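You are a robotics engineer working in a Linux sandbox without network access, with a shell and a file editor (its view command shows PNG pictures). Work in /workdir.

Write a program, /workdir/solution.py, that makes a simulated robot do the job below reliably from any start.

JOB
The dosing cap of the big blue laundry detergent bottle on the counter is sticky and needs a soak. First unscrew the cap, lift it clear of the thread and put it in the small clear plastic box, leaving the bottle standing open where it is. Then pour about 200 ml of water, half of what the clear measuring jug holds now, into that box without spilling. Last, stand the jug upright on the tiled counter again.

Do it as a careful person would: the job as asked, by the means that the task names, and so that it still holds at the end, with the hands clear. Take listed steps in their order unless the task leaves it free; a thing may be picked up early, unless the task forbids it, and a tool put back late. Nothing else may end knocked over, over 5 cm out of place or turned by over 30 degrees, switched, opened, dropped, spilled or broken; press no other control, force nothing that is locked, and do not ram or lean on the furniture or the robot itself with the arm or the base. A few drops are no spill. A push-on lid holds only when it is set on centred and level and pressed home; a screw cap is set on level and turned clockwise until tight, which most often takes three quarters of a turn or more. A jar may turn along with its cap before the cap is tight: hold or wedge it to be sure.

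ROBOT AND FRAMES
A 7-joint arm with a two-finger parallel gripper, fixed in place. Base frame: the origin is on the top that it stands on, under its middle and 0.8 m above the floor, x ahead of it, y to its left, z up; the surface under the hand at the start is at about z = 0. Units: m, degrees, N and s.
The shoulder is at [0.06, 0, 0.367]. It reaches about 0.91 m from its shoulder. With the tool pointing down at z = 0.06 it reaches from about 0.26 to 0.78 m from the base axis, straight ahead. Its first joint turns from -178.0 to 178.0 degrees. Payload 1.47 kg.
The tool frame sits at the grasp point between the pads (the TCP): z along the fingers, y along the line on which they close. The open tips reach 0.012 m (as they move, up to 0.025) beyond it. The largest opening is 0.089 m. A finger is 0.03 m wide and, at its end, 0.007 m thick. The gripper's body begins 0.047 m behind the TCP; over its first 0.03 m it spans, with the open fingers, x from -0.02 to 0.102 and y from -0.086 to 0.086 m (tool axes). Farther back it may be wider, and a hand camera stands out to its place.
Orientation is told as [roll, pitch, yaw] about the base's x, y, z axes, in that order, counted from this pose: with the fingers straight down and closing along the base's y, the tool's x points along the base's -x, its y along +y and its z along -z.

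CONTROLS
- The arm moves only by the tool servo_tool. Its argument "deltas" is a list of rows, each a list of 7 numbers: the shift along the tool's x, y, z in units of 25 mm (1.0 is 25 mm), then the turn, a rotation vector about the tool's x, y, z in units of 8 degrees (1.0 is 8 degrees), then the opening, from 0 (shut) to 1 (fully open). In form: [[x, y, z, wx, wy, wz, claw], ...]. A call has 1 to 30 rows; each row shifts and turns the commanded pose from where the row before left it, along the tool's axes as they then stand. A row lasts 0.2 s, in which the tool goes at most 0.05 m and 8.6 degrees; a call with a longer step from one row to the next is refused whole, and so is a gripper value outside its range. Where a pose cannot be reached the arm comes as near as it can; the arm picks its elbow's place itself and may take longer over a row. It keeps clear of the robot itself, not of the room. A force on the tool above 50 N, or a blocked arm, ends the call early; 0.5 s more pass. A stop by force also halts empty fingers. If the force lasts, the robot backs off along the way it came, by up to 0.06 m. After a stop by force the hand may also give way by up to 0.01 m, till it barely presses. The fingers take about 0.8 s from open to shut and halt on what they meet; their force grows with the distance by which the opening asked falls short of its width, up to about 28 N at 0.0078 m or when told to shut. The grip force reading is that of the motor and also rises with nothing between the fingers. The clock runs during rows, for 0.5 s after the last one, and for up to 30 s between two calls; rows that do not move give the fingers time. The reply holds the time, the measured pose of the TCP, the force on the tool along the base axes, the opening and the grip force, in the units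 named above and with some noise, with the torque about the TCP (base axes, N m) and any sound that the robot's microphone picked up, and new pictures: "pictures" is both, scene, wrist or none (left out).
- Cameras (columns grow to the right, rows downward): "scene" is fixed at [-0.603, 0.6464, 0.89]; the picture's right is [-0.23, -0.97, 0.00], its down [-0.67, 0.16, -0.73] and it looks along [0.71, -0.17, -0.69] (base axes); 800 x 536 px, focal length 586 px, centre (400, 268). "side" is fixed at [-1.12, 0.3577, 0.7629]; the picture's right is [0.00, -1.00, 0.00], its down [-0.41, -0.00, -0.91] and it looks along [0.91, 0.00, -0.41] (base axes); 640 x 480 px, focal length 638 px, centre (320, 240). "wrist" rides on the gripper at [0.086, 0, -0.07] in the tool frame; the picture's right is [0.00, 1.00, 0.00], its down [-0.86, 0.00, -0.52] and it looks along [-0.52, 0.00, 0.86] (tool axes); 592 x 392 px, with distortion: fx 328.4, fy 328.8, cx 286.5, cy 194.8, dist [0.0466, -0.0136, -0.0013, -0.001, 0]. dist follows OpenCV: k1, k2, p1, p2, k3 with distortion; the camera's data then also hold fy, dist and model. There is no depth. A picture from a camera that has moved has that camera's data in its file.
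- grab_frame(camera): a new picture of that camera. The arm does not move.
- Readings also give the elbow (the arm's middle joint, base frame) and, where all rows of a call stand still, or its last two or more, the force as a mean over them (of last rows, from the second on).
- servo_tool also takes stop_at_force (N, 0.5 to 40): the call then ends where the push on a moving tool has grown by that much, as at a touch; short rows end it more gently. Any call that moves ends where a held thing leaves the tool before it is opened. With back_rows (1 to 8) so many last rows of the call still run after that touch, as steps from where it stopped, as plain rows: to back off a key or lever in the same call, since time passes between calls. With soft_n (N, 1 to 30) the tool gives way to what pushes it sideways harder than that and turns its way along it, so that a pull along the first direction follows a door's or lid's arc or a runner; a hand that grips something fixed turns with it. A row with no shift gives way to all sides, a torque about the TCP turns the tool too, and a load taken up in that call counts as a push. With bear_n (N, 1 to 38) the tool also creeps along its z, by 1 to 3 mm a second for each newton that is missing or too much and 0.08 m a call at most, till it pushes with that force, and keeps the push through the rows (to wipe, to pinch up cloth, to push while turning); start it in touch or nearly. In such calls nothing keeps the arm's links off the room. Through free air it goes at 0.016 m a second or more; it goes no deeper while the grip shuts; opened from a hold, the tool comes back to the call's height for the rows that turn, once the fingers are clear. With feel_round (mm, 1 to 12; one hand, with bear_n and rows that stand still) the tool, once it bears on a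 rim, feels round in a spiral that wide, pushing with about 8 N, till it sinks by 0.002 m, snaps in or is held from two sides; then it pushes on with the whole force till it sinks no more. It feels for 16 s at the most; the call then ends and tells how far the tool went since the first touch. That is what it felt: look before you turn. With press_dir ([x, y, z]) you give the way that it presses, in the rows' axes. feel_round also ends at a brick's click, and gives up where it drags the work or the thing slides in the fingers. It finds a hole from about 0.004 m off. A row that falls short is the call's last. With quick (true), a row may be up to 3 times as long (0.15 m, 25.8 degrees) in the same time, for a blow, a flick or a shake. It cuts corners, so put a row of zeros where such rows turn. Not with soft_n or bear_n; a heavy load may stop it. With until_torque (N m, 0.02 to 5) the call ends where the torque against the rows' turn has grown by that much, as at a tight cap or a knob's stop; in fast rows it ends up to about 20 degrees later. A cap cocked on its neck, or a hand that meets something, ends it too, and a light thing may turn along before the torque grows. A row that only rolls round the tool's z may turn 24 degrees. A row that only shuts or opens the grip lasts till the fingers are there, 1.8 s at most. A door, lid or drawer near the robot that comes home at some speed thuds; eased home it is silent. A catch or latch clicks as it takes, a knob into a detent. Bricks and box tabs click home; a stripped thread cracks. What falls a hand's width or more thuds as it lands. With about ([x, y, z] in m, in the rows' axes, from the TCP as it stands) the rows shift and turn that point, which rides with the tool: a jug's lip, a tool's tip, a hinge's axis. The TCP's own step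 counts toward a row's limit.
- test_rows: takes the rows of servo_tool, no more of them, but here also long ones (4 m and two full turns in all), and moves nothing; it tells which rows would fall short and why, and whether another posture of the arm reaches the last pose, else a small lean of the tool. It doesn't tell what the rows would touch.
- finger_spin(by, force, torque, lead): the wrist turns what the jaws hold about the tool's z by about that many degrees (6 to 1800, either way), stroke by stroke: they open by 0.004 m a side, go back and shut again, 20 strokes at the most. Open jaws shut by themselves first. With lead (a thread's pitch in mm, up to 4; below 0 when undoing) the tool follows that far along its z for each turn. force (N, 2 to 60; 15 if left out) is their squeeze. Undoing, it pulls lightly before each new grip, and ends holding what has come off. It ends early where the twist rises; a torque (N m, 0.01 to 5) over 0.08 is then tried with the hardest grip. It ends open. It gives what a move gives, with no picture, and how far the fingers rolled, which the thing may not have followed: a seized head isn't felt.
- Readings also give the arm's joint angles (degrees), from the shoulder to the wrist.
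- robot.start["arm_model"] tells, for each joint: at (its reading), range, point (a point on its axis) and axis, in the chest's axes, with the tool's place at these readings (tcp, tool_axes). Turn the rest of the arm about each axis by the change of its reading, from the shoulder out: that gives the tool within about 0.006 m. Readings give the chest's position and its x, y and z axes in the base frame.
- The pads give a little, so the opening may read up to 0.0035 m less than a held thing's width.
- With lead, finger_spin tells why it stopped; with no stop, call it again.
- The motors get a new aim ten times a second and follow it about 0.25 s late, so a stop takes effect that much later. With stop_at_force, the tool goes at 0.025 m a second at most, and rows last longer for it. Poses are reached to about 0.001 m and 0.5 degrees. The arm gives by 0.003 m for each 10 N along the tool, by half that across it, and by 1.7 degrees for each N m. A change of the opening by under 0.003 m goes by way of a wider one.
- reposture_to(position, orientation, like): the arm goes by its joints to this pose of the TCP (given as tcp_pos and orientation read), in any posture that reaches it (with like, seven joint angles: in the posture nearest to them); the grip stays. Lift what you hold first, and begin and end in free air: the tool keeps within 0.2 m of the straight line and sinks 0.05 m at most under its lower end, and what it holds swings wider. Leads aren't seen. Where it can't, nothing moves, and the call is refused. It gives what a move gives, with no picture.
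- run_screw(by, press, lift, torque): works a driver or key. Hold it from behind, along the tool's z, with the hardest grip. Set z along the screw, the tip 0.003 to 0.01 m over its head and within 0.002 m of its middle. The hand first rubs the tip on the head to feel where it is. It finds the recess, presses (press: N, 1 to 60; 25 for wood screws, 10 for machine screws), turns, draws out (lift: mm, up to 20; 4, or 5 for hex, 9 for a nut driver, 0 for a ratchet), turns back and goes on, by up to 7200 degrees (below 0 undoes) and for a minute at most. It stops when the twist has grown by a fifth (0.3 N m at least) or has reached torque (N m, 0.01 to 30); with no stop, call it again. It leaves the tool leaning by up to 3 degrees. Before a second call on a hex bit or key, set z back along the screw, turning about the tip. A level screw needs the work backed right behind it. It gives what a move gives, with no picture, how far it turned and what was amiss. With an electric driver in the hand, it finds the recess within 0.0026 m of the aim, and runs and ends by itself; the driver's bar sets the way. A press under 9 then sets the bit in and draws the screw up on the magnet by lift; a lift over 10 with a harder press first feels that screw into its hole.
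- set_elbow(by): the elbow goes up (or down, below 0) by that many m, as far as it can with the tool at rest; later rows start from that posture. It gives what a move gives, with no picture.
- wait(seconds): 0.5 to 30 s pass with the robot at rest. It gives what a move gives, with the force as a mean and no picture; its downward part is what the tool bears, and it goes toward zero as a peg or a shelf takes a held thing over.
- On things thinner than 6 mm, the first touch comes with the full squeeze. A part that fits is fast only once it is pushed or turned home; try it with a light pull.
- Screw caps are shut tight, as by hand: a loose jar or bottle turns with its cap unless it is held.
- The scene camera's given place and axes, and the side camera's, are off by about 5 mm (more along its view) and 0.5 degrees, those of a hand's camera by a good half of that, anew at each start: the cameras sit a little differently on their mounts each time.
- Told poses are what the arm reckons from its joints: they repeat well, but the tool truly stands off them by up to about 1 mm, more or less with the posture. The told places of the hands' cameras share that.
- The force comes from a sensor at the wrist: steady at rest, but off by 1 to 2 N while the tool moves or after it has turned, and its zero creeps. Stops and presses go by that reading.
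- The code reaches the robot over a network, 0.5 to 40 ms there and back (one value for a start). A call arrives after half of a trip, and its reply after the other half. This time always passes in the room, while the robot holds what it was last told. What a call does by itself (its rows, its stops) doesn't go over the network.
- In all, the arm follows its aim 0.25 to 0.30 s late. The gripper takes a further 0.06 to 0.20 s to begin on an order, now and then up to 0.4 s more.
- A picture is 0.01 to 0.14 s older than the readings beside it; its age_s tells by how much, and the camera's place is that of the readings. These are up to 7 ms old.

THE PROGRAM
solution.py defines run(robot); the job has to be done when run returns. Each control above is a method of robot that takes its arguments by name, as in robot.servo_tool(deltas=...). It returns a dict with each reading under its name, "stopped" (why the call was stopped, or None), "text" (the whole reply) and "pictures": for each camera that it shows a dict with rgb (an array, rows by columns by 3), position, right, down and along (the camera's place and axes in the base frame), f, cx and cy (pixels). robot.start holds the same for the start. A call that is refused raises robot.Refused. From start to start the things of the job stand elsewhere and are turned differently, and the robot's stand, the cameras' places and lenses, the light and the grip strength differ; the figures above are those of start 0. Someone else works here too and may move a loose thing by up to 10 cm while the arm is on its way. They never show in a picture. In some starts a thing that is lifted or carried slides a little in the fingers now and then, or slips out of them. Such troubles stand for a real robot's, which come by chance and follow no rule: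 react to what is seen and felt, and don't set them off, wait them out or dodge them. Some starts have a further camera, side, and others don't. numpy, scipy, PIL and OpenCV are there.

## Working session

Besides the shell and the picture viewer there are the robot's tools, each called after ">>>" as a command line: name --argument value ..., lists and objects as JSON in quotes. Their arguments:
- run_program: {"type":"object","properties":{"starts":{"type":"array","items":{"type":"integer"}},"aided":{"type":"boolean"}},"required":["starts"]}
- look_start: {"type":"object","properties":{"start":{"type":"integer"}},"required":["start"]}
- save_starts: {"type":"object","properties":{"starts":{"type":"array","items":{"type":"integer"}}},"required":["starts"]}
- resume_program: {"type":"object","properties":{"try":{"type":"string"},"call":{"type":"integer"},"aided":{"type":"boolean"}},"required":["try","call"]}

Start 0 reads:
time: 0.0
tcp_pos: [0.2929, 0.3118, 0.4844]
orientation: [0.0, -0.1, 0.0]
wrist_force: [0.0, 0.0, 0.0]
moment: [0.0, 0.0, 0.0]
opening: 0.0888
finger_force: 0.1
joint angles: [45.4, -16.3, 6.4, 107.8, 1.8, 88.4, -128.4]
elbow: [0.0331, -0.0189, 0.663]
chest position: [-0.0001, 0.0, 0.3668]
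chest axes: [[1.0, -0.0002, 0.0], [0.0002, 1.0, 0.0], [0.0, 0.0, 1.0]]
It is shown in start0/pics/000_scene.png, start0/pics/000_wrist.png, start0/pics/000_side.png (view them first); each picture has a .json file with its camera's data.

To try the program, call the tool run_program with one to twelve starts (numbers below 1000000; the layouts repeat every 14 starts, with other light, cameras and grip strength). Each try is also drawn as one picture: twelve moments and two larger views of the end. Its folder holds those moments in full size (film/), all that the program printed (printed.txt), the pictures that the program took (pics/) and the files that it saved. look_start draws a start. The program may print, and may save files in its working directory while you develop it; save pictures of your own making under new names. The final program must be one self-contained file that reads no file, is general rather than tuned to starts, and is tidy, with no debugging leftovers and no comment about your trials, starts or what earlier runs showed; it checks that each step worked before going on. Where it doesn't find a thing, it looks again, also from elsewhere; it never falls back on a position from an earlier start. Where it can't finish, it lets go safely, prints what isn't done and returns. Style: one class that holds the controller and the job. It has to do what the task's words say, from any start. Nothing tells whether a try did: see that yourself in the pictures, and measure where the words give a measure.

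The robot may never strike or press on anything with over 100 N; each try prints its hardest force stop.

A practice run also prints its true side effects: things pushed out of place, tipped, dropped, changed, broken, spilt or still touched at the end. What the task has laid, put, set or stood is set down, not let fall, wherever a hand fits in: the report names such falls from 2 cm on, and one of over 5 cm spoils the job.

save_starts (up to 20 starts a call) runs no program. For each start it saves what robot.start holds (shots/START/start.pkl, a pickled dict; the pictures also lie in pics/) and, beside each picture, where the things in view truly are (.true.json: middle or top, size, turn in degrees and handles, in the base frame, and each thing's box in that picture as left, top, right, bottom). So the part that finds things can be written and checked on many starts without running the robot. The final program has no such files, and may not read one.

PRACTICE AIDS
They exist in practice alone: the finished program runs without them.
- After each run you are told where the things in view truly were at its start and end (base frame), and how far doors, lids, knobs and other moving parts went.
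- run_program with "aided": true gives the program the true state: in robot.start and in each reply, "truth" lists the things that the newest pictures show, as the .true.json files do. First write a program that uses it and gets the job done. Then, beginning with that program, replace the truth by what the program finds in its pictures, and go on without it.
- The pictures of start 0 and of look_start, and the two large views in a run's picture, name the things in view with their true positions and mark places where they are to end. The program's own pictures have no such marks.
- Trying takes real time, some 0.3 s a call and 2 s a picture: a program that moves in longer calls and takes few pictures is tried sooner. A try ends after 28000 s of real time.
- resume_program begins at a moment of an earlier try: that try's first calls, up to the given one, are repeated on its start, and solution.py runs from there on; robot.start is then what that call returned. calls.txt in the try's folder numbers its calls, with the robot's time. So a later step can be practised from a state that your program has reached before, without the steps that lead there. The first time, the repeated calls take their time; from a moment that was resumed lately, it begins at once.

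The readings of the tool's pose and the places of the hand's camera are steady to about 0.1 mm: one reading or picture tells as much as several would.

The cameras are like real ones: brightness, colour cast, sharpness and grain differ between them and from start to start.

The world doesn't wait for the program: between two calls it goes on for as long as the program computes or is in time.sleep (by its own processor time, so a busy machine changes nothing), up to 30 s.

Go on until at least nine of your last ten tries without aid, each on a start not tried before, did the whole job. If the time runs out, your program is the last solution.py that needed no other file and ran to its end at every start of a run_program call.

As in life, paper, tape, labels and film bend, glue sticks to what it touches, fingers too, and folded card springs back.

```bash
cd /workdir && ls -laR . | head -50 && cat start0/pics/*.json; nproc; free -g; python3 -c "import cv2, scipy, numpy; print(cv2.__version__, scipy.__version__, numpy.__version__)"; python3 --version; pip list 2>/dev/null
```

```text
.:
total 16
drwxr-xr-x  4 agent agent 4096 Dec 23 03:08 .
drwxr-xr-x 22 root  root  4096 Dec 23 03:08 ..
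drwxr-xr-x  2 agent agent 4096 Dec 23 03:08 pics
drwxr-xr-x  3 agent agent 4096 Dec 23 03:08 start0

./pics:
total 8
drwxr-xr-x 2 agent agent 4096 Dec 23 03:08 .
drwxr-xr-x 4 agent agent 4096 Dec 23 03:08 ..

./start0:
total 12
drwxr-xr-x 3 agent agent 4096 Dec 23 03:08 .
drwxr-xr-x 4 agent agent 4096 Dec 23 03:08 ..
drwxr-xr-x 2 agent agent 4096 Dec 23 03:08 pics

./start0/pics:
total 1412
drwxr-xr-x 2 agent agent   4096 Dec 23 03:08 .
drwxr-xr-x 3 agent agent   4096 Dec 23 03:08 ..
-rw-r--r-- 1 agent agent    197 Jan  1  1970 000_scene.json
-rw-r--r-- 1 agent agent 596687 Jan  1  1970 000_scene.png
-rw-r--r-- 1 agent agent    192 Jan  1  1970 000_side.json
-rw-r--r-- 1 agent agent 458107 Jan  1  1970 000_side.png
-rw-r--r-- 1 agent agent    272 Jan  1  1970 000_wrist.json
-rw-r--r-- 1 agent agent 365207 Jan  1  1970 000_wrist.png
{"position": [-0.603, 0.6464, 0.89], "right": [-0.2278, -0.9737, 0.0], "down": [-0.6682, 0.1563, -0.7273], "along": [0.7082, -0.1657, -0.6863], "f": 585.6, "cx": 400.0, "cy": 268.0, "age_s": 0.061}{"position": [-1.12, 0.3577, 0.7629], "right": [0.0022, -1.0, 0.0], "down": [-0.4143, -0.0009, -0.9101], "along": [0.9101, 0.002, -0.4143], "f": 638.0, "cx": 320.0, "cy": 240.0, "age_s": 0.07}{"position": [0.2057, 0.3126, 0.554], "right": [-0.0015, 1.0, 0.0006], "down": [0.8561, 0.001, 0.5168], "along": [0.5168, 0.0013, -0.8561], "f": 328.4, "cx": 286.5, "cy": 194.8, "fy": 328.8, "dist": [0.0466, -0.0136, -0.0013, -0.001, 0], "model": "radial", "age_s": 0.031}2
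               total        used        free      shared  buff/cache   available
Mem:               3           0           3           0           0           3
Swap:              0           0           0
4.12.0 1.16.1 2.3.5
Python 3.13.15
```

View /workdir/start0/pics/000_scene.png

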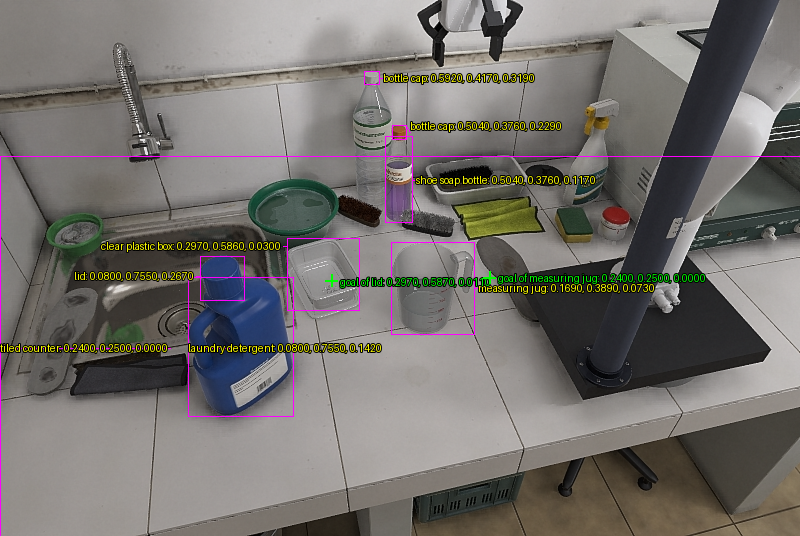

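View /workdir/start0/pics/000_wrist.png

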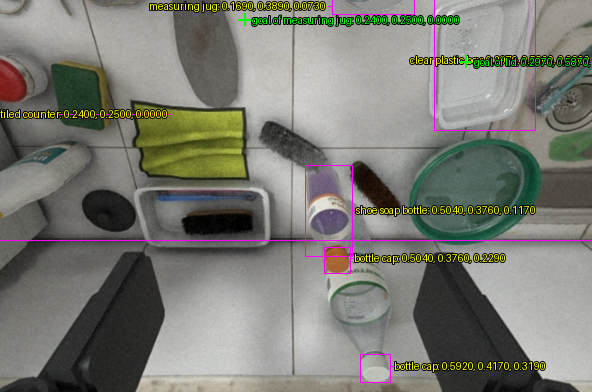

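View /workdir/start0/pics/000_side.png

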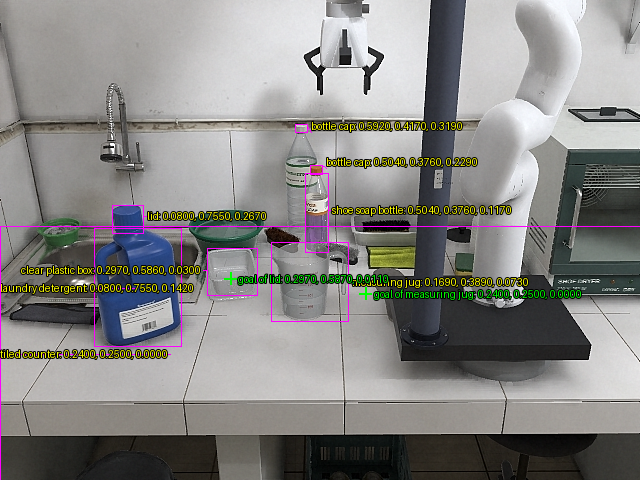

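>>> save_starts --starts '[0,1,2,3,4,5,6,7,8,9,10,11,12,13,14,15,16,17,18,19]'

```text
shots/0: start.pkl, pics/000_scene.true.json, pics/000_wrist.true.json, pics/000_side.true.json
shots/1: start.pkl, pics/000_scene.true.json, pics/000_wrist.true.json, pics/000_side.true.json
shots/2: start.pkl, pics/000_scene.true.json, pics/000_wrist.true.json, pics/000_side.true.json
shots/3: start.pkl, pics/000_scene.true.json, pics/000_wrist.true.json, pics/000_side.true.json
shots/4: start.pkl, pics/000_scene.true.json, pics/000_wrist.true.json, pics/000_side.true.json
shots/5: start.pkl, pics/000_scene.true.json, pics/000_wrist.true.json, pics/000_side.true.json
shots/6: start.pkl, pics/000_scene.true.json, pics/000_wrist.true.json, pics/000_side.true.json
shots/7: start.pkl, pics/000_scene.true.json, pics/000_wrist.true.json, pics/000_side.true.json
shots/8: start.pkl, pics/000_scene.true.json, pics/000_wrist.true.json, pics/000_side.true.json
shots/9: start.pkl, pics/000_scene.true.json, pics/000_wrist.true.json, pics/000_side.true.json
shots/10: start.pkl, pics/000_scene.true.json, pics/000_wrist.true.json, pics/000_side.true.json
shots/11: start.pkl, pics/000_scene.true.json, pics/000_wrist.true.json, pics/000_side.true.json
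shots/12: start.pkl, pics/000_scene.true.json, pics/000_wrist.true.json, pics/000_side.true.json
shots/13: start.pkl, pics/000_scene.true.json, pics/000_wrist.true.json, pics/000_side.true.json
shots/14: start.pkl, pics/000_scene.true.json, pics/000_wrist.true.json, pics/000_side.true.json
shots/15: start.pkl, pics/000_scene.true.json, pics/000_wrist.true.json, pics/000_side.true.json
shots/16: start.pkl, pics/000_scene.true.json, pics/000_wrist.true.json, pics/000_side.true.json
shots/17: start.pkl, pics/000_scene.true.json, pics/000_wrist.true.json, pics/000_side.true.json
shots/18: start.pkl, pics/000_scene.true.json, pics/000_wrist.true.json, pics/000_side.true.json
shots/19: start.pkl, pics/000_scene.true.json, pics/000_wrist.true.json, pics/000_side.true.json
```

```bash
cd /workdir && ls shots/0 shots/0/pics; cat shots/0/pics/000_scene.true.json; echo; python3 -c "
import pickle
s=pickle.load(open('shots/0/start.pkl','rb'))
for k,v in s.items():
    if k=='pictures':
        for c,p in v.items(): print(c,{a:(b.shape if a=='rgb' else b) for a,b in p.items()})
    else: print(k,v)
"
```

```text
shots/0:
pics
start.pkl

shots/0/pics:
000_scene.json
000_scene.png
000_scene.true.json
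000_side.json
000_side.png
000_side.true.json
000_wrist.json
000_wrist.png
000_wrist.true.json
{"time_s": 0.0, "things": [{"name": "laundry detergent", "centre": [0.08, 0.755, 0.142], "size": [0.165, 0.092, 0.283], "yaw": 124.0, "tilt": 0, "foot_top_z": [0.0, 0.283], "handles": [[0.043, 0.811, 0.163]], "box": [188, 277, 293, 416]}, {"name": "lid", "centre": [0.08, 0.755, 0.267], "size": [0.058, 0.058, 0.04], "yaw": 124.0, "tilt": 0, "foot_top_z": [0.247, 0.287], "box": [200, 256, 244, 300]}, {"name": "clear plastic box", "centre": [0.297, 0.586, 0.03], "size": [0.109, 0.164, 0.053], "yaw": -78.0, "tilt": 1, "foot_top_z": [0.003, 0.057], "box": [287, 238, 359, 310]}, {"name": "measuring jug", "centre": [0.169, 0.389, 0.073], "size": [0.173, 0.12, 0.145], "yaw": -78.0, "tilt": 0, "foot_top_z": [0.0, 0.145], "handles": [[0.185, 0.31, 0.08]], "box": [391, 242, 474, 334]}, {"name": "tiled counter", "top": [0.24, 0.25, 0.0], "size": [0.76, 0.78], "yaw": -90.0, "box": [0, 156, 800, 536]}, {"name": "bottle cap", "centre": [0.504, 0.376, 0.229], "size": [0.031, 0.031, 0.016], "yaw": -140.0, "tilt": 0, "foot_top_z": [0.221, 0.237], "box": [392, 125, 406, 139]}, {"name": "bottle cap", "centre": [0.592, 0.417, 0.319], "size": [0.031, 0.031, 0.016], "yaw": -125.0, "tilt": 0, "foot_top_z": [0.311, 0.327], "box": [364, 71, 379, 84]}, {"name": "shoe soap bottle", "centre": [0.504, 0.376, 0.117], "size": [0.062, 0.062, 0.233], "yaw": -140.0, "tilt": 0, "foot_top_z": [0.0, 0.233], "box": [385, 136, 412, 222]}]}
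stopped None
text time: 0.0
tcp_pos: [0.2929, 0.3118, 0.4844]
orientation: [0.0, -0.1, 0.0]
wrist_force: [0.0, 0.0, 0.0]
moment: [0.0, 0.0, 0.0]
opening: 0.0888
finger_force: 0.1
joint angles: [45.4, -16.3, 6.4, 107.8, 1.8, 88.4, -128.4]
elbow: [0.0331, -0.0189, 0.663]
chest position: [-0.0001, 0.0, 0.3668]
chest axes: [[1.0, -0.0002, 0.0], [0.0002, 1.0, 0.0], [0.0, 0.0, 1.0]]
time 0.0
tcp_pos [0.2929, 0.3118, 0.4844]
orientation [0.0, -0.1, 0.0]
wrist_force [0.0, 0.0, 0.0]
moment [0.0, 0.0, 0.0]
opening 0.0888
finger_force 0.1
joint angles [45.4, -16.3, 6.4, 107.8, 1.8, 88.4, -128.4]
elbow [0.0331, -0.0189, 0.663]
chest position [-0.0001, 0.0, 0.3668]
chest axes [[1.0, -0.0002, 0.0], [0.0002, 1.0, 0.0], [0.0, 0.0, 1.0]]
scene {'position': array([-0.603 ,  0.6464,  0.89  ]), 'right': array([-0.2278, -0.9737,  0.    ]), 'down': array([-0.6682,  0.1563, -0.7273]), 'along': array([ 0.7082, -0.1657, -0.6863]), 'f': 585.6, 'cx': 400.0, 'cy': 268.0, 'age_s': 0.061, 'rgb': (536, 800, 3)}
wrist {'position': array([0.2057, 0.3126, 0.554 ]), 'right': array([-1.5e-03,  1.0e+00,  6.0e-04]), 'down': array([0.8561, 0.001 , 0.5168]), 'along': array([ 0.5168,  0.0013, -0.8561]), 'f': 328.4, 'cx': 286.5, 'cy': 194.8, 'fy': 328.8, 'dist': array([ 0.0466, -0.0136, -0.0013, -0.001 ,  0.    ]), 'model': 'radial', 'age_s': 0.031, 'rgb': (392, 592, 3)}
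side {'position': array([-1.12  ,  0.3577,  0.7629]), 'right': array([ 0.0022, -1.    ,  0.    ]), 'down': array([-4.143e-01, -9.000e-04, -9.101e-01]), 'along': array([ 0.9101,  0.002 , -0.4143]), 'f': 638.0, 'cx': 320.0, 'cy': 240.0, 'age_s': 0.07, 'rgb': (480, 640, 3)}
arm_model {'at': [45.44, -16.34, 6.42, 107.77, 1.78, 88.42, -128.44], 'range': [[-175.0, 175.0], [-116.0, 118.0], [-175.0, 175.0], [-3.0, 181.0], [-175.0, 175.0], [-95.0, 178.0], [-175.0, 175.0]], 'point': [[0.06, 0.0, 0.0], [0.06, 0.0, 0.0], [0.0022, -0.0587, 0.2812], [0.0331, -0.0189, 0.2959], [0.2454, 0.2524, 0.3642], [0.2454, 0.2524, 0.3642], [0.2927, 0.3119, 0.2673]], 'axis': [[0.0, 0.0, 1.0], [-0.7125, 0.7017, 0.0], [-0.1974, -0.2004, 0.9596], [-0.7834, 0.6208, -0.0315], [0.6215, 0.7829, -0.0266], [-0.7832, 0.6217, -0.0004], [0.001, 0.0005, -1.0]], 'slides': [False, False, False, False, False, False, False], 'tcp': [0.2929, 0.312, 0.1175], 'tool_axes': [[-1.0, 0.0, -0.001], [0.0, 1.0, 0.0005], [0.001, 0.0005, -1.0]]}
```

```bash
cd /workdir && python3 -c "
import pickle,json
import numpy as np, cv2
ims=[];ims2=[];ims3=[]
for i in range(20):
    s=pickle.load(open(f'shots/{i}/start.pkl','rb'))
    T={}
    for c in ['scene','wrist','side']:
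        for t in json.load(open(f'shots/{i}/pics/000_{c}.true.json'))['things']:
            T[t['name']]=t
    print(i,s['tcp_pos'],s['orientation'],s['joint angles'],s['chest position'],list(s['pictures']), s['pictures']['scene']['position'],s['pictures']['scene']['f'])
    for n,t in T.items():
        if n not in ('bottle cap',): print('    ',n,t.get('centre',t.get('top')),t['size'],t['yaw'],t.get('handles'),t.get('foot_top_z'))
    ims.append(s['pictures']['scene']['rgb'][:,:,::-1])
    ims2.append(s['pictures']['wrist']['rgb'][:,:,::-1])
for k in range(4):
    a=ims[4*k:4*k+4]
    cv2.imwrite(f'pics/sc{k}.png',np.vstack([np.hstack(a[:2]),np.hstack(a[2:])]))
"
```

```text
0 [0.2929, 0.3118, 0.4844] [0.0, -0.1, 0.0] [45.4, -16.3, 6.4, 107.8, 1.8, 88.4, -128.4] [-0.0001, 0.0, 0.3668] ['scene', 'wrist', 'side'] [-0.603   0.6464  0.89  ] 585.6
     laundry detergent [0.08, 0.755, 0.142] [0.165, 0.092, 0.283] 124.0 [[0.043, 0.811, 0.163]] [0.0, 0.283]
     lid [0.08, 0.755, 0.267] [0.058, 0.058, 0.04] 124.0 None [0.247, 0.287]
     clear plastic box [0.297, 0.586, 0.03] [0.109, 0.164, 0.053] -78.0 None [0.003, 0.057]
     measuring jug [0.169, 0.389, 0.073] [0.173, 0.12, 0.145] -78.0 [[0.185, 0.31, 0.08]] [0.0, 0.145]
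     tiled counter [0.24, 0.25, 0.0] [0.76, 0.78] -90.0 None None
     shoe soap bottle [0.504, 0.376, 0.117] [0.062, 0.062, 0.233] -140.0 None [0.0, 0.233]
1 [0.36, -0.2215, 0.4386] [-0.1, 0.0, -0.1] [-41.5, -20.6, 4.2, 119.1, 1.5, 81.4, 142.2] [-0.0001, -0.0001, 0.367] ['scene', 'wrist', 'side'] [0.8353 0.3205 1.0084] 553.7
     laundry detergent [0.669, 0.053, 0.142] [0.165, 0.092, 0.283] 139.0 [[0.618, 0.097, 0.163]] [0.0, 0.283]
     lid [0.669, 0.053, 0.267] [0.058, 0.058, 0.04] 139.0 None [0.247, 0.287]
     clear plastic box [0.437, -0.297, 0.03] [0.109, 0.164, 0.053] -168.0 None [0.003, 0.057]
     measuring jug [0.209, -0.229, 0.073] [0.173, 0.12, 0.145] 30.0 [[0.278, -0.188, 0.08]] [0.0, 0.145]
     tiled counter [0.1, -0.24, 0.0] [0.76, 0.78] -180.0 None NoneTraceback (most recent call last):
  File "<string>", line 13, in <module>
    if n not in ('bottle cap',): print('    ',n,t.get('centre',t.get('top')),t['size'],t['yaw'],t.get('handles'),t.get('foot_top_z'))
                                                                             ~^^^^^^^^
KeyError: 'size'
```

View /workdir/pics/sc0.png

```text
The path /workdir/pics/sc0.png does not exist. Please provide a valid path.
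```

```bash
cd /workdir && python3 -c "
import pickle,json
import numpy as np, cv2
ims=[];ims2=[];ims3=[]
for i in range(20):
    s=pickle.load(open(f'shots/{i}/start.pkl','rb'))
    T={}
    for c in ['scene','wrist','side']:
        for t in json.load(open(f'shots/{i}/pics/000_{c}.true.json'))['things']:
            T[t['name']]=t
    print(i,s['tcp_pos'],s['orientation'],s['joint angles'],list(s['pictures']), s['pictures']['scene']['position'],s['pictures']['scene']['f'],s['pictures']['side']['position'])
    for n,t in T.items():
        if n not in ('bottle cap',): print('    ',n,t.get('centre',t.get('top')),t.get('size'),t.get('yaw'),t.get('handles'), t if 'size' not in t else '')
    ims.append(s['pictures']['scene']['rgb'][:,:,::-1])
    ims2.append(s['pictures']['wrist']['rgb'][:,:,::-1])
for k in range(4):
    a=ims[4*k:4*k+4]
    cv2.imwrite(f'pics/sc{k}.png',np.vstack([np.hstack(a[:2]),np.hstack(a[2:])]))
"
```

```text
0 [0.2929, 0.3118, 0.4844] [0.0, -0.1, 0.0] [45.4, -16.3, 6.4, 107.8, 1.8, 88.4, -128.4] ['scene', 'wrist', 'side'] [-0.603   0.6464  0.89  ] 585.6 [-1.12    0.3577  0.7629]
     laundry detergent [0.08, 0.755, 0.142] [0.165, 0.092, 0.283] 124.0 [[0.043, 0.811, 0.163]] 
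     lid [0.08, 0.755, 0.267] [0.058, 0.058, 0.04] 124.0 None 
     clear plastic box [0.297, 0.586, 0.03] [0.109, 0.164, 0.053] -78.0 None 
     measuring jug [0.169, 0.389, 0.073] [0.173, 0.12, 0.145] -78.0 [[0.185, 0.31, 0.08]] 
     tiled counter [0.24, 0.25, 0.0] [0.76, 0.78] -90.0 None 
     shoe soap bottle [0.504, 0.376, 0.117] [0.062, 0.062, 0.233] -140.0 None 
1 [0.36, -0.2215, 0.4386] [-0.1, 0.0, -0.1] [-41.5, -20.6, 4.2, 119.1, 1.5, 81.4, 142.2] ['scene', 'wrist', 'side'] [0.8353 0.3205 1.0084] 553.7 [0.5708 0.7685 0.6024]
     laundry detergent [0.669, 0.053, 0.142] [0.165, 0.092, 0.283] 139.0 [[0.618, 0.097, 0.163]] 
     lid [0.669, 0.053, 0.267] [0.058, 0.058, 0.04] 139.0 None 
     clear plastic box [0.437, -0.297, 0.03] [0.109, 0.164, 0.053] -168.0 None 
     measuring jug [0.209, -0.229, 0.073] [0.173, 0.12, 0.145] 30.0 [[0.278, -0.188, 0.08]] 
     tiled counter [0.1, -0.24, 0.0] [0.76, 0.78] -180.0 None 
     spray head [0.733, -0.419, 0.305] None None [[0.734, -0.422, 0.31]] {'name': 'spray head', 'centre': [0.733, -0.419, 0.305], 'handles': [[0.734, -0.422, 0.31]], 'moves': 'turns', 'axis': [-1.0, 0.0, 0.0], 'pivot': [0.734, -0.432, 0.326], 'now': 0.0, 'shut_open': [-25.0, 30.0], 'box': [179, 122, 206, 148]}
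     clear lid [0.441, -0.296, 0.003] [0.112, 0.166, 0.003] -168.0 None 
2 [-0.2302, 0.4013, 0.4142] [0.0, 0.0, 0.0] [51.3, 19.4, 86.4, 98.3, -19.6, 81.0, -39.3] ['scene', 'wrist', 'side'] [-0.1841  1.0077  1.1579] 535.4 [-0.9291  0.4231  0.4605]
     laundry detergent [0.008, 0.861, 0.142] [0.165, 0.092, 0.283] 26.0 [[0.068, 0.89, 0.163]] 
     lid [0.008, 0.861, 0.267] [0.058, 0.058, 0.04] 26.0 None 
     clear plastic box [0.347, 0.586, 0.03] [0.109, 0.164, 0.053] -78.0 None 
     measuring jug [0.121, 0.406, 0.073] [0.173, 0.12, 0.145] -1.0 [[0.201, 0.404, 0.08]] 
     tiled counter [0.29, 0.25, 0.0] [0.76, 0.78] -90.0 None 
3 [0.4087, -0.0885, 0.4934] [0.0, -0.1, 0.0] [-39.3, -23.0, 18.8, 110.7, 7.3, 91.1, 158.2] ['scene', 'wrist', 'side'] [ 1.0376 -0.5652  0.8109] 736.3 [ 1.494  -0.1606  0.6615]
     laundry detergent [0.259, 0.137, 0.142] [0.165, 0.092, 0.283] 141.0 [[0.207, 0.179, 0.163]] 
     lid [0.259, 0.137, 0.267] [0.058, 0.058, 0.04] 141.0 None 
     clear plastic box [0.313, 0.347, 0.03] [0.109, 0.164, 0.053] 12.0 None 
     measuring jug [0.628, 0.082, 0.073] [0.173, 0.12, 0.145] -87.0 [[0.632, 0.002, 0.08]] 
     tiled counter [0.65, 0.29, 0.0] [0.76, 0.78] 0.0 None 
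4 [0.3912, 0.0145, 0.5072] [0.1, 0.0, -0.1] [84.8, -50.5, -43.5, 109.0, -34.1, 108.7, -138.5] ['scene', 'wrist', 'side'] [-0.1576  0.5785  0.9623] 685.7 [0.4772 0.9567 0.6187]
     laundry detergent [0.363, 0.414, 0.142] [0.165, 0.092, 0.283] -22.0 [[0.426, 0.389, 0.163]] 
     lid [0.363, 0.414, 0.267] [0.058, 0.058, 0.04] -22.0 None 
     clear plastic box [0.66, 0.169, 0.03] [0.109, 0.164, 0.053] -123.0 None 
     measuring jug [0.24, 0.227, 0.073] [0.173, 0.12, 0.145] -117.0 [[0.204, 0.155, 0.08]] 
     tiled counter [0.382, -0.028, 0.0] [0.76, 0.78] -135.0 None 
5 [0.1854, 0.4536, 0.5154] [-0.1, 0.0, 0.0] [67.9, 1.4, 6.8, 84.3, -0.2, 94.5, -105.3] ['scene', 'wrist', 'side'] [ 0.2656 -0.9798  0.924 ] 654.0 [-0.7688  0.2159  0.7171]
     laundry detergent [0.133, 0.345, 0.142] [0.165, 0.092, 0.283] 59.0 [[0.167, 0.403, 0.163]] 
     lid [0.133, 0.345, 0.267] [0.058, 0.058, 0.04] 59.0 None 
     clear plastic box [0.347, 0.186, 0.03] [0.109, 0.164, 0.053] -78.0 None 
     measuring jug [0.089, -0.228, 0.073] [0.173, 0.12, 0.145] 108.0 [[0.065, -0.152, 0.08]] 
     tiled counter [0.29, -0.15, 0.0] [0.76, 0.78] -90.0 None 
     spray switch [0.449, 0.487, 0.325] None None [[0.446, 0.488, 0.327]] {'name': 'spray switch', 'centre': [0.449, 0.487, 0.325], 'handles': [[0.446, 0.488, 0.327]], 'moves': 'turns', 'axis': [0.54, 0.04, 0.84], 'pivot': [0.472, 0.484, 0.31], 'now': -0.0, 'shut_open': [0.0, 22.0]}
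     spray head [0.469, 0.483, 0.305] None None [[0.472, 0.484, 0.31]] {'name': 'spray head', 'centre': [0.469, 0.483, 0.305], 'handles': [[0.472, 0.484, 0.31]], 'moves': 'turns', 'axis': [0.0, -1.0, 0.0], 'pivot': [0.482, 0.484, 0.326], 'now': 0.0, 'shut_open': [-25.0, 30.0], 'box': [87, 131, 113, 153]}
     tap gooseneck [0.567, 0.494, 0.404] None None [[0.525, 0.491, 0.402]] {'name': 'tap gooseneck', 'centre': [0.567, 0.494, 0.404], 'handles': [[0.525, 0.491, 0.402]], 'moves': 'turns', 'axis': [0.0, -1.0, 0.0], 'pivot': [0.66, 0.501, 0.385], 'now': 0.0, 'shut_open': [-20.0, 15.0], 'box': [85, 68, 103, 131]}
6 [0.3267, -0.3272, 0.456] [0.1, 0.1, 0.0] [-42.2, -10.8, -7.7, 107.2, -1.4, 83.6, 130.5] ['scene', 'wrist', 'side'] [-0.4795 -0.1682  1.0527] 711.7 [-0.7013 -0.9703  0.6249]
     laundry detergent [0.012, -0.219, 0.142] [0.165, 0.092, 0.283] 144.0 [[-0.042, -0.18, 0.163]] 
     lid [0.012, -0.219, 0.267] [0.058, 0.058, 0.04] 144.0 None 
     clear plastic box [0.347, -0.314, 0.03] [0.109, 0.164, 0.053] -78.0 None 
     measuring jug [0.036, -0.62, 0.073] [0.173, 0.12, 0.145] 32.0 [[0.104, -0.578, 0.08]] 
     tiled counter [0.29, -0.65, 0.0] [0.76, 0.78] -90.0 None 
     spray head [0.469, -0.017, 0.305] None None [[0.472, -0.016, 0.31]] {'name': 'spray head', 'centre': [0.469, -0.017, 0.305], 'handles': [[0.472, -0.016, 0.31]], 'moves': 'turns', 'axis': [0.0, -1.0, 0.0], 'pivot': [0.482, -0.016, 0.326], 'now': 0.0, 'shut_open': [-25.0, 30.0], 'box': [296, 136, 322, 161]}
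     tap gooseneck [0.566, -0.006, 0.404] None None [[0.525, -0.009, 0.402]] {'name': 'tap gooseneck', 'centre': [0.566, -0.006, 0.404], 'handles': [[0.525, -0.009, 0.402]], 'moves': 'turns', 'axis': [0.0, -1.0, 0.0], 'pivot': [0.66, 0.001, 0.385], 'now': 0.0, 'shut_open': [-20.0, 15.0], 'box': [308, 79, 355, 139]}
7 [0.3195, 0.4151, 0.4944] [0.0, 0.0, 0.1] [52.7, 4.1, 5.6, 84.5, -0.4, 91.4, -121.8] ['scene', 'wrist', 'side'] [-0.5475  0.6215  0.8083] 665.3 [-1.1282 -0.2223  0.6653]
     laundry detergent [-0.002, 0.526, 0.142] [0.165, 0.092, 0.283] 64.0 [[0.027, 0.586, 0.163]] 
     lid [-0.002, 0.526, 0.267] [0.058, 0.058, 0.04] 64.0 None 
     clear plastic box [0.347, 0.286, 0.03] [0.109, 0.164, 0.053] -78.0 None 
     measuring jug [0.269, 0.113, 0.073] [0.173, 0.12, 0.145] -11.0 [[0.348, 0.098, 0.08]] 
     tiled counter [0.29, -0.05, 0.0] [0.76, 0.78] -90.0 None 
     spray switch [0.449, 0.587, 0.325] None None [[0.446, 0.588, 0.327]] {'name': 'spray switch', 'centre': [0.449, 0.587, 0.325], 'handles': [[0.446, 0.588, 0.327]], 'moves': 'turns', 'axis': [0.54, 0.04, 0.84], 'pivot': [0.472, 0.584, 0.31], 'now': -0.0, 'shut_open': [0.0, 22.0]}
     spray head [0.469, 0.583, 0.305] None None [[0.472, 0.584, 0.31]] {'name': 'spray head', 'centre': [0.469, 0.583, 0.305], 'handles': [[0.472, 0.584, 0.31]], 'moves': 'turns', 'axis': [0.0, -1.0, 0.0], 'pivot': [0.482, 0.584, 0.326], 'now': 0.0, 'shut_open': [-25.0, 30.0], 'box': [178, 158, 196, 177]}
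     tap gooseneck [0.567, 0.594, 0.404] None None [[0.525, 0.591, 0.402]] {'name': 'tap gooseneck', 'centre': [0.567, 0.594, 0.404], 'handles': [[0.525, 0.591, 0.402]], 'moves': 'turns', 'axis': [0.0, -1.0, 0.0], 'pivot': [0.66, 0.601, 0.385], 'now': 0.0, 'shut_open': [-20.0, 15.0], 'box': [185, 116, 209, 159]}
     tap spout [0.66, 0.605, 0.303] None None [[0.66, 0.603, 0.337]] {'name': 'tap spout', 'centre': [0.66, 0.605, 0.303], 'handles': [[0.66, 0.603, 0.337]], 'moves': 'turns', 'axis': [0.0, -0.05, 1.0], 'pivot': [0.66, 0.609, 0.227], 'now': 0.0, 'shut_open': [-70.0, 70.0], 'box': [203, 133, 211, 180]}
8 [0.4165, 0.3217, 0.5006] [0.0, 0.0, 0.0] [36.2, 2.4, 6.1, 85.5, -0.2, 92.1, -137.8] ['scene', 'wrist', 'side'] [ 1.5183 -0.0244  1.327 ] 736.3 [ 1.5568 -0.1186  0.5452]
     laundry detergent [0.315, 0.147, 0.142] [0.165, 0.092, 0.283] 125.0 [[0.277, 0.202, 0.163]] 
     lid [0.315, 0.147, 0.267] [0.058, 0.058, 0.04] 124.0 None 
     clear plastic box [0.313, 0.347, 0.03] [0.109, 0.164, 0.053] 12.0 None 
     measuring jug [0.692, 0.031, 0.073] [0.173, 0.12, 0.145] -95.0 [[0.685, -0.049, 0.08]] 
     tiled counter [0.65, 0.29, 0.0] [0.76, 0.78] 0.0 None 
9 [0.2424, 0.3954, 0.4854] [0.0, 0.0, 0.0] [57.3, -7.4, 7.2, 98.9, 0.9, 88.4, -115.6] ['scene', 'wrist', 'side'] [ 0.9649 -0.3838  1.0558] 638.5 [ 0.9526 -1.0003  0.8362]
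     laundry detergent [0.379, 0.057, 0.142] [0.165, 0.092, 0.283] 95.0 [[0.373, 0.124, 0.163]] 
     lid [0.379, 0.057, 0.267] [0.058, 0.058, 0.04] 95.0 None 
     clear plastic box [0.313, 0.347, 0.03] [0.109, 0.164, 0.053] 12.0 None 
     measuring jug [0.538, 0.245, 0.073] [0.173, 0.12, 0.145] -72.0 [[0.563, 0.169, 0.08]] 
     tiled counter [0.65, 0.29, 0.0] [0.76, 0.78] 0.0 None 
     spray head [0.017, 0.469, 0.305] None None [[0.016, 0.472, 0.31]] {'name': 'spray head', 'centre': [0.017, 0.469, 0.305], 'handles': [[0.016, 0.472, 0.31]], 'moves': 'turns', 'axis': [1.0, 0.0, 0.0], 'pivot': [0.016, 0.482, 0.326], 'now': 0.0, 'shut_open': [-25.0, 30.0], 'box': [247, 140, 268, 160]}
     tap gooseneck [0.006, 0.566, 0.404] None None [[0.009, 0.525, 0.402]] {'name': 'tap gooseneck', 'centre': [0.006, 0.566, 0.404], 'handles': [[0.009, 0.525, 0.402]], 'moves': 'turns', 'axis': [1.0, 0.0, 0.0], 'pivot': [-0.001, 0.66, 0.385], 'now': 0.0, 'shut_open': [-20.0, 15.0], 'box': [256, 87, 289, 142]}
     tap spout [-0.005, 0.66, 0.303] None None [[-0.003, 0.66, 0.337]] {'name': 'tap spout', 'centre': [-0.005, 0.66, 0.303], 'handles': [[-0.003, 0.66, 0.337]], 'moves': 'turns', 'axis': [0.05, 0.0, 1.0], 'pivot': [-0.009, 0.66, 0.227], 'now': 0.0, 'shut_open': [-70.0, 70.0], 'box': [281, 106, 289, 159]}
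     tap lever [0.027, 0.66, 0.212] None None [[0.027, 0.658, 0.262]] {'name': 'tap lever', 'centre': [0.027, 0.66, 0.212], 'handles': [[0.027, 0.658, 0.262]], 'moves': 'turns', 'axis': [1.0, 0.0, 0.0], 'pivot': [0.027, 0.66, 0.205], 'now': 0.0, 'shut_open': [0.0, 90.0], 'box': [290, 143, 301, 172]}
10 [0.15, 0.0242, 0.1885] [-3.1, -20.3, -161.4] [8.7, -58.6, 5.7, 180.9, 5.3, 78.1, -9.3] ['scene', 'wrist', 'side'] [-0.2914  0.6115  0.8539] 596.3 [0.1768 1.0346 0.6281]
     laundry detergent [0.581, 0.513, 0.142] [0.165, 0.092, 0.283] 39.0 [[0.633, 0.555, 0.163]] 
     lid [0.581, 0.513, 0.267] [0.058, 0.058, 0.04] 39.0 None 
     clear plastic box [0.66, 0.169, 0.03] [0.109, 0.164, 0.053] -123.0 None 
     measuring jug [0.217, 0.141, 0.073] [0.173, 0.12, 0.145] 6.0 [[0.297, 0.149, 0.08]] 
     tiled counter [0.382, -0.028, 0.0] [0.76, 0.78] -135.0 None 
     right insole heel [0.256, 0.0, 0.003] None None None {'name': 'right insole heel', 'centre': [0.256, 0.0, 0.003], 'moves': 'turns', 'axis': [0.68, 0.73, 0.0], 'pivot': [0.283, -0.024, 0.002], 'now': 0.0, 'shut_open': [-75.0, 75.0], 'box': [393, 254, 430, 274]}
     shoelace [0.104, -0.224, 0.002] None None None {'name': 'shoelace', 'centre': [0.104, -0.224, 0.002], 'corners': [[0.138, -0.266, 0.002], [0.125, -0.174, 0.002], [0.07, -0.167, 0.002], [0.072, -0.269, 0.002]], 'top_z': 0.002, 'box': [467, 221, 475, 237]}
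     right insole [0.334, -0.072, 0.005] [0.142, 0.09, 0.009] -43.0 None 
     right insole toe [0.408, -0.135, 0.002] None None None {'name': 'right insole toe', 'centre': [0.408, -0.135, 0.002], 'moves': 'turns', 'axis': [0.68, 0.73, 0.0], 'pivot': [0.385, -0.12, 0.002], 'now': -0.0, 'shut_open': [-75.0, 75.0], 'box': [345, 224, 381, 240]}
     sponge [0.272, -0.293, 0.016] None None None {'name': 'sponge', 'centre': [0.272, -0.293, 0.016], 'corners': [[0.322, -0.313, 0.003], [0.271, -0.24, 0.003], [0.222, -0.274, 0.017], [0.273, -0.347, 0.029]], 'top_z': 0.032, 'box': [404, 194, 441, 221]}
     dial [0.191, -0.332, 0.048] None None None {'name': 'dial', 'centre': [0.191, -0.332, 0.048], 'moves': 'turns', 'axis': [0.0, 0.0, -1.0], 'pivot': [0.191, -0.332, 0.039], 'now': 0.0, 'shut_open': [0.0, 355.0], 'box': [443, 186, 467, 203]}
     kitchen timer [0.191, -0.332, 0.017] [0.062, 0.062, 0.034] -145.0 None 
     yellow-green cloth [0.444, -0.243, 0.007] None None None {'name': 'yellow-green cloth', 'centre': [0.444, -0.243, 0.007], 'corners': [[0.563, -0.225, 0.005], [0.466, -0.126, 0.001], [0.324, -0.253, 0.001], [0.424, -0.358, 0.001]], 'top_z': 0.024, 'own_corners': [[0.466, -0.126, 0.001], [0.324, -0.253, 0.001], [0.424, -0.358, 0.001], [0.563, -0.225, 0.005]], 'lies_open': 0.7, 'box': [312, 193, 400, 231]}
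     tile cleaner bottle trigger [0.312, -0.391, 0.225] None None [[0.315, -0.385, 0.22]] {'name': 'tile cleaner bottle trigger', 'centre': [0.312, -0.391, 0.225], 'handles': [[0.315, -0.385, 0.22]], 'moves': 'turns', 'axis': [-0.91, 0.42, 0.0], 'pivot': [0.311, -0.395, 0.248], 'now': -0.0, 'shut_open': [0.0, 20.0], 'box': [415, 112, 423, 129]}
11 [0.3138, -0.0633, 0.4944] [0.0, 0.0, -0.1] [-80.0, -54.8, 31.8, 120.9, 26.8, 107.5, 128.3] ['scene', 'wrist', 'side'] [ 0.7572 -0.0476  1.0995] 651.6 [0.4261 0.727  0.5941]
     laundry detergent [0.553, -0.039, 0.142] [0.165, 0.092, 0.283] -96.0 [[0.546, -0.106, 0.163]] 
     lid [0.553, -0.039, 0.267] [0.058, 0.058, 0.04] -96.0 None 
     clear plastic box [0.436, -0.297, 0.03] [0.109, 0.164, 0.053] -168.0 None 
     measuring jug [0.204, -0.251, 0.073] [0.173, 0.12, 0.145] 171.0 [[0.125, -0.238, 0.08]] 
     tiled counter [0.1, -0.24, 0.0] [0.76, 0.78] 180.0 None 
12 [0.3774, -0.0831, 0.4412] [0.0, 0.0, 0.0] [-103.3, -64.4, 46.1, 120.9, 43.2, 108.3, 117.3] ['scene', 'wrist', 'side'] [1.2089 0.3169 1.1717] 736.3 [ 1.393  -0.3972  0.5359]
     laundry detergent [0.497, 0.038, 0.142] [0.165, 0.092, 0.283] -171.0 [[0.431, 0.028, 0.163]] 
     lid [0.497, 0.038, 0.267] [0.058, 0.058, 0.04] -171.0 None 
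     clear plastic box [0.313, 0.347, 0.03] [0.109, 0.164, 0.053] 12.0 None 
     measuring jug [0.461, 0.173, 0.073] [0.173, 0.12, 0.145] 1.0 [[0.541, 0.174, 0.08]] 
     tiled counter [0.65, 0.29, 0.0] [0.76, 0.78] 0.0 None 
13 [0.4734, -0.2138, 0.5069] [0.0, 0.0, 0.0] [-28.8, -0.3, 1.5, 87.6, 0.0, 92.7, 152.6] ['scene', 'wrist', 'side'] [ 1.4154 -0.1967  0.8997] 736.3 [ 0.2961 -0.7928  0.7273]
     laundry detergent [0.439, 0.032, 0.142] [0.165, 0.092, 0.283] -21.0 [[0.502, 0.008, 0.163]] 
     lid [0.439, 0.032, 0.267] [0.058, 0.058, 0.04] -21.0 None 
     clear plastic box [0.313, 0.347, 0.03] [0.109, 0.164, 0.053] 12.0 None 
     measuring jug [0.723, 0.04, 0.073] [0.173, 0.12, 0.145] -21.0 [[0.798, 0.011, 0.08]] 
     tiled counter [0.65, 0.29, 0.0] [0.76, 0.78] 0.0 None 
14 [-0.1319, 0.444, 0.4727] [0.0, 0.0, 0.0] [107.2, 1.9, 6.3, 90.8, -0.2, 87.4, -66.4] ['scene', 'wrist', 'side'] [-0.1407  0.9831  1.0543] 608.6 [-0.6852  0.8211  0.5795]
     laundry detergent [0.08, 0.755, 0.142] [0.165, 0.092, 0.283] 124.0 [[0.043, 0.811, 0.163]] 
     lid [0.08, 0.755, 0.267] [0.058, 0.058, 0.04] 124.0 None 
     clear plastic box [0.297, 0.586, 0.03] [0.109, 0.164, 0.053] -78.0 None 
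     measuring jug [0.169, 0.389, 0.073] [0.173, 0.12, 0.145] -78.0 [[0.185, 0.31, 0.08]] 
     tiled counter [0.24, 0.25, 0.0] [0.76, 0.78] -90.0 None 
15 [0.3652, -0.1266, 0.4857] [0.0, 0.0, 0.0] [-94.1, -45.9, 42.2, 114.4, 29.4, 101.4, 124.5] ['scene', 'wrist', 'side'] [0.6527 0.5484 0.9306] 708.4 [0.8643 1.0549 0.5102]
     laundry detergent [0.669, 0.053, 0.142] [0.165, 0.092, 0.283] 139.0 [[0.618, 0.096, 0.163]] 
     lid [0.669, 0.053, 0.267] [0.058, 0.058, 0.04] 139.0 None 
     clear plastic box [0.436, -0.297, 0.03] [0.109, 0.164, 0.053] -168.0 None 
     measuring jug [0.209, -0.229, 0.073] [0.173, 0.12, 0.145] 30.0 [[0.278, -0.189, 0.08]] 
     tiled counter [0.1, -0.24, 0.0] [0.76, 0.78] 180.0 None 
16 [0.1383, 0.3787, 0.4471] [-0.2, 0.0, 0.2] [71.2, -17.7, 5.9, 115.1, 1.8, 82.7, -103.5] ['scene', 'wrist', 'side'] [-0.9126  0.5291  1.1178] 736.3 [-0.6342  0.9083  0.6329]
     laundry detergent [0.008, 0.861, 0.142] [0.165, 0.092, 0.283] 26.0 [[0.068, 0.89, 0.163]] 
     lid [0.008, 0.861, 0.267] [0.058, 0.058, 0.04] 26.0 None 
     clear plastic box [0.347, 0.586, 0.03] [0.109, 0.164, 0.053] -78.0 None 
     measuring jug [0.121, 0.406, 0.073] [0.173, 0.12, 0.145] -1.0 [[0.201, 0.404, 0.08]] 
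     tiled counter [0.29, 0.25, 0.0] [0.76, 0.78] -90.0 None 
17 [0.4709, 0.2515, 0.4684] [0.0, 0.0, 0.0] [25.4, 1.3, 6.2, 92.2, -0.1, 86.5, -148.4] ['scene', 'wrist', 'side'] [-0.124  0.497  1.165] 736.3 [ 1.3471 -0.9229  0.5183]
     laundry detergent [0.259, 0.137, 0.142] [0.165, 0.092, 0.283] 141.0 [[0.207, 0.179, 0.163]] 
     lid [0.259, 0.137, 0.267] [0.058, 0.058, 0.04] 141.0 None 
     clear plastic box [0.313, 0.347, 0.03] [0.109, 0.164, 0.053] 12.0 None 
     measuring jug [0.628, 0.082, 0.073] [0.173, 0.12, 0.145] -87.0 [[0.632, 0.002, 0.08]] 
     tiled counter [0.65, 0.29, 0.0] [0.76, 0.78] 0.0 None 
18 [0.4774, 0.239, 0.455] [0.0, 0.0, 0.0] [24.0, 0.8, 5.8, 95.1, -0.1, 84.2, -150.2] ['scene', 'wrist', 'side'] [0.7582 0.4513 1.1169] 722.3 [-0.0403  0.8699  0.6512]
     laundry detergent [0.363, 0.414, 0.142] [0.165, 0.092, 0.283] -22.0 [[0.426, 0.389, 0.163]] 
     lid [0.363, 0.414, 0.267] [0.058, 0.058, 0.04] -22.0 None 
     clear plastic box [0.66, 0.169, 0.03] [0.109, 0.164, 0.053] -123.0 None 
     measuring jug [0.24, 0.227, 0.073] [0.173, 0.12, 0.145] -117.0 [[0.204, 0.155, 0.08]] 
     tiled counter [0.382, -0.028, 0.0] [0.76, 0.78] -135.0 None 
19 [0.4699, 0.2536, 0.4819] [0.0, 0.0, 0.0] [23.5, 1.9, 8.5, 89.3, -0.3, 88.8, -148.0] ['scene', 'wrist', 'side'] [ 0.1361 -0.9968  0.8893] 615.9 [-1.4829  0.5241  0.7514]
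     laundry detergent [0.133, 0.345, 0.142] [0.165, 0.092, 0.283] 59.0 [[0.167, 0.403, 0.163]] 
     lid [0.133, 0.345, 0.267] [0.058, 0.058, 0.04] 59.0 None 
     clear plastic box [0.347, 0.186, 0.03] [0.109, 0.164, 0.053] -78.0 None 
     measuring jug [0.089, -0.228, 0.073] [0.173, 0.12, 0.145] 108.0 [[0.065, -0.152, 0.08]] 
     tiled counter [0.29, -0.15, 0.0] [0.76, 0.78] -90.0 None 
     tap gooseneck [0.567, 0.494, 0.404] None None [[0.525, 0.491, 0.402]] {'name': 'tap gooseneck', 'centre': [0.567, 0.494, 0.404], 'handles': [[0.525, 0.491, 0.402]], 'moves': 'turns', 'axis': [0.0, -1.0, 0.0], 'pivot': [0.66, 0.501, 0.385], 'now': 0.0, 'shut_open': [-20.0, 15.0], 'box': [100, 131, 118, 179]}
     spray head [0.469, 0.483, 0.305] None None [[0.472, 0.484, 0.31]] {'name': 'spray head', 'centre': [0.469, 0.483, 0.305], 'handles': [[0.472, 0.484, 0.31]], 'moves': 'turns', 'axis': [0.0, -1.0, 0.0], 'pivot': [0.482, 0.484, 0.326], 'now': 0.0, 'shut_open': [-25.0, 30.0], 'box': [105, 178, 126, 198]}
     tap spout [0.66, 0.505, 0.303] None None [[0.66, 0.503, 0.337]] {'name': 'tap spout', 'centre': [0.66, 0.505, 0.303], 'handles': [[0.66, 0.503, 0.337]], 'moves': 'turns', 'axis': [0.0, -0.05, 1.0], 'pivot': [0.66, 0.509, 0.227], 'now': 0.0, 'shut_open': [-70.0, 70.0], 'box': [101, 150, 110, 200]}
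     tap lever [0.66, 0.473, 0.212] None None [[0.659, 0.473, 0.262]] {'name': 'tap lever', 'centre': [0.66, 0.473, 0.212], 'handles': [[0.659, 0.473, 0.262]], 'moves': 'turns', 'axis': [0.0, -1.0, 0.0], 'pivot': [0.66, 0.473, 0.205], 'now': 0.0, 'shut_open': [0.0, 90.0], 'box': [114, 197, 123, 210]}
```

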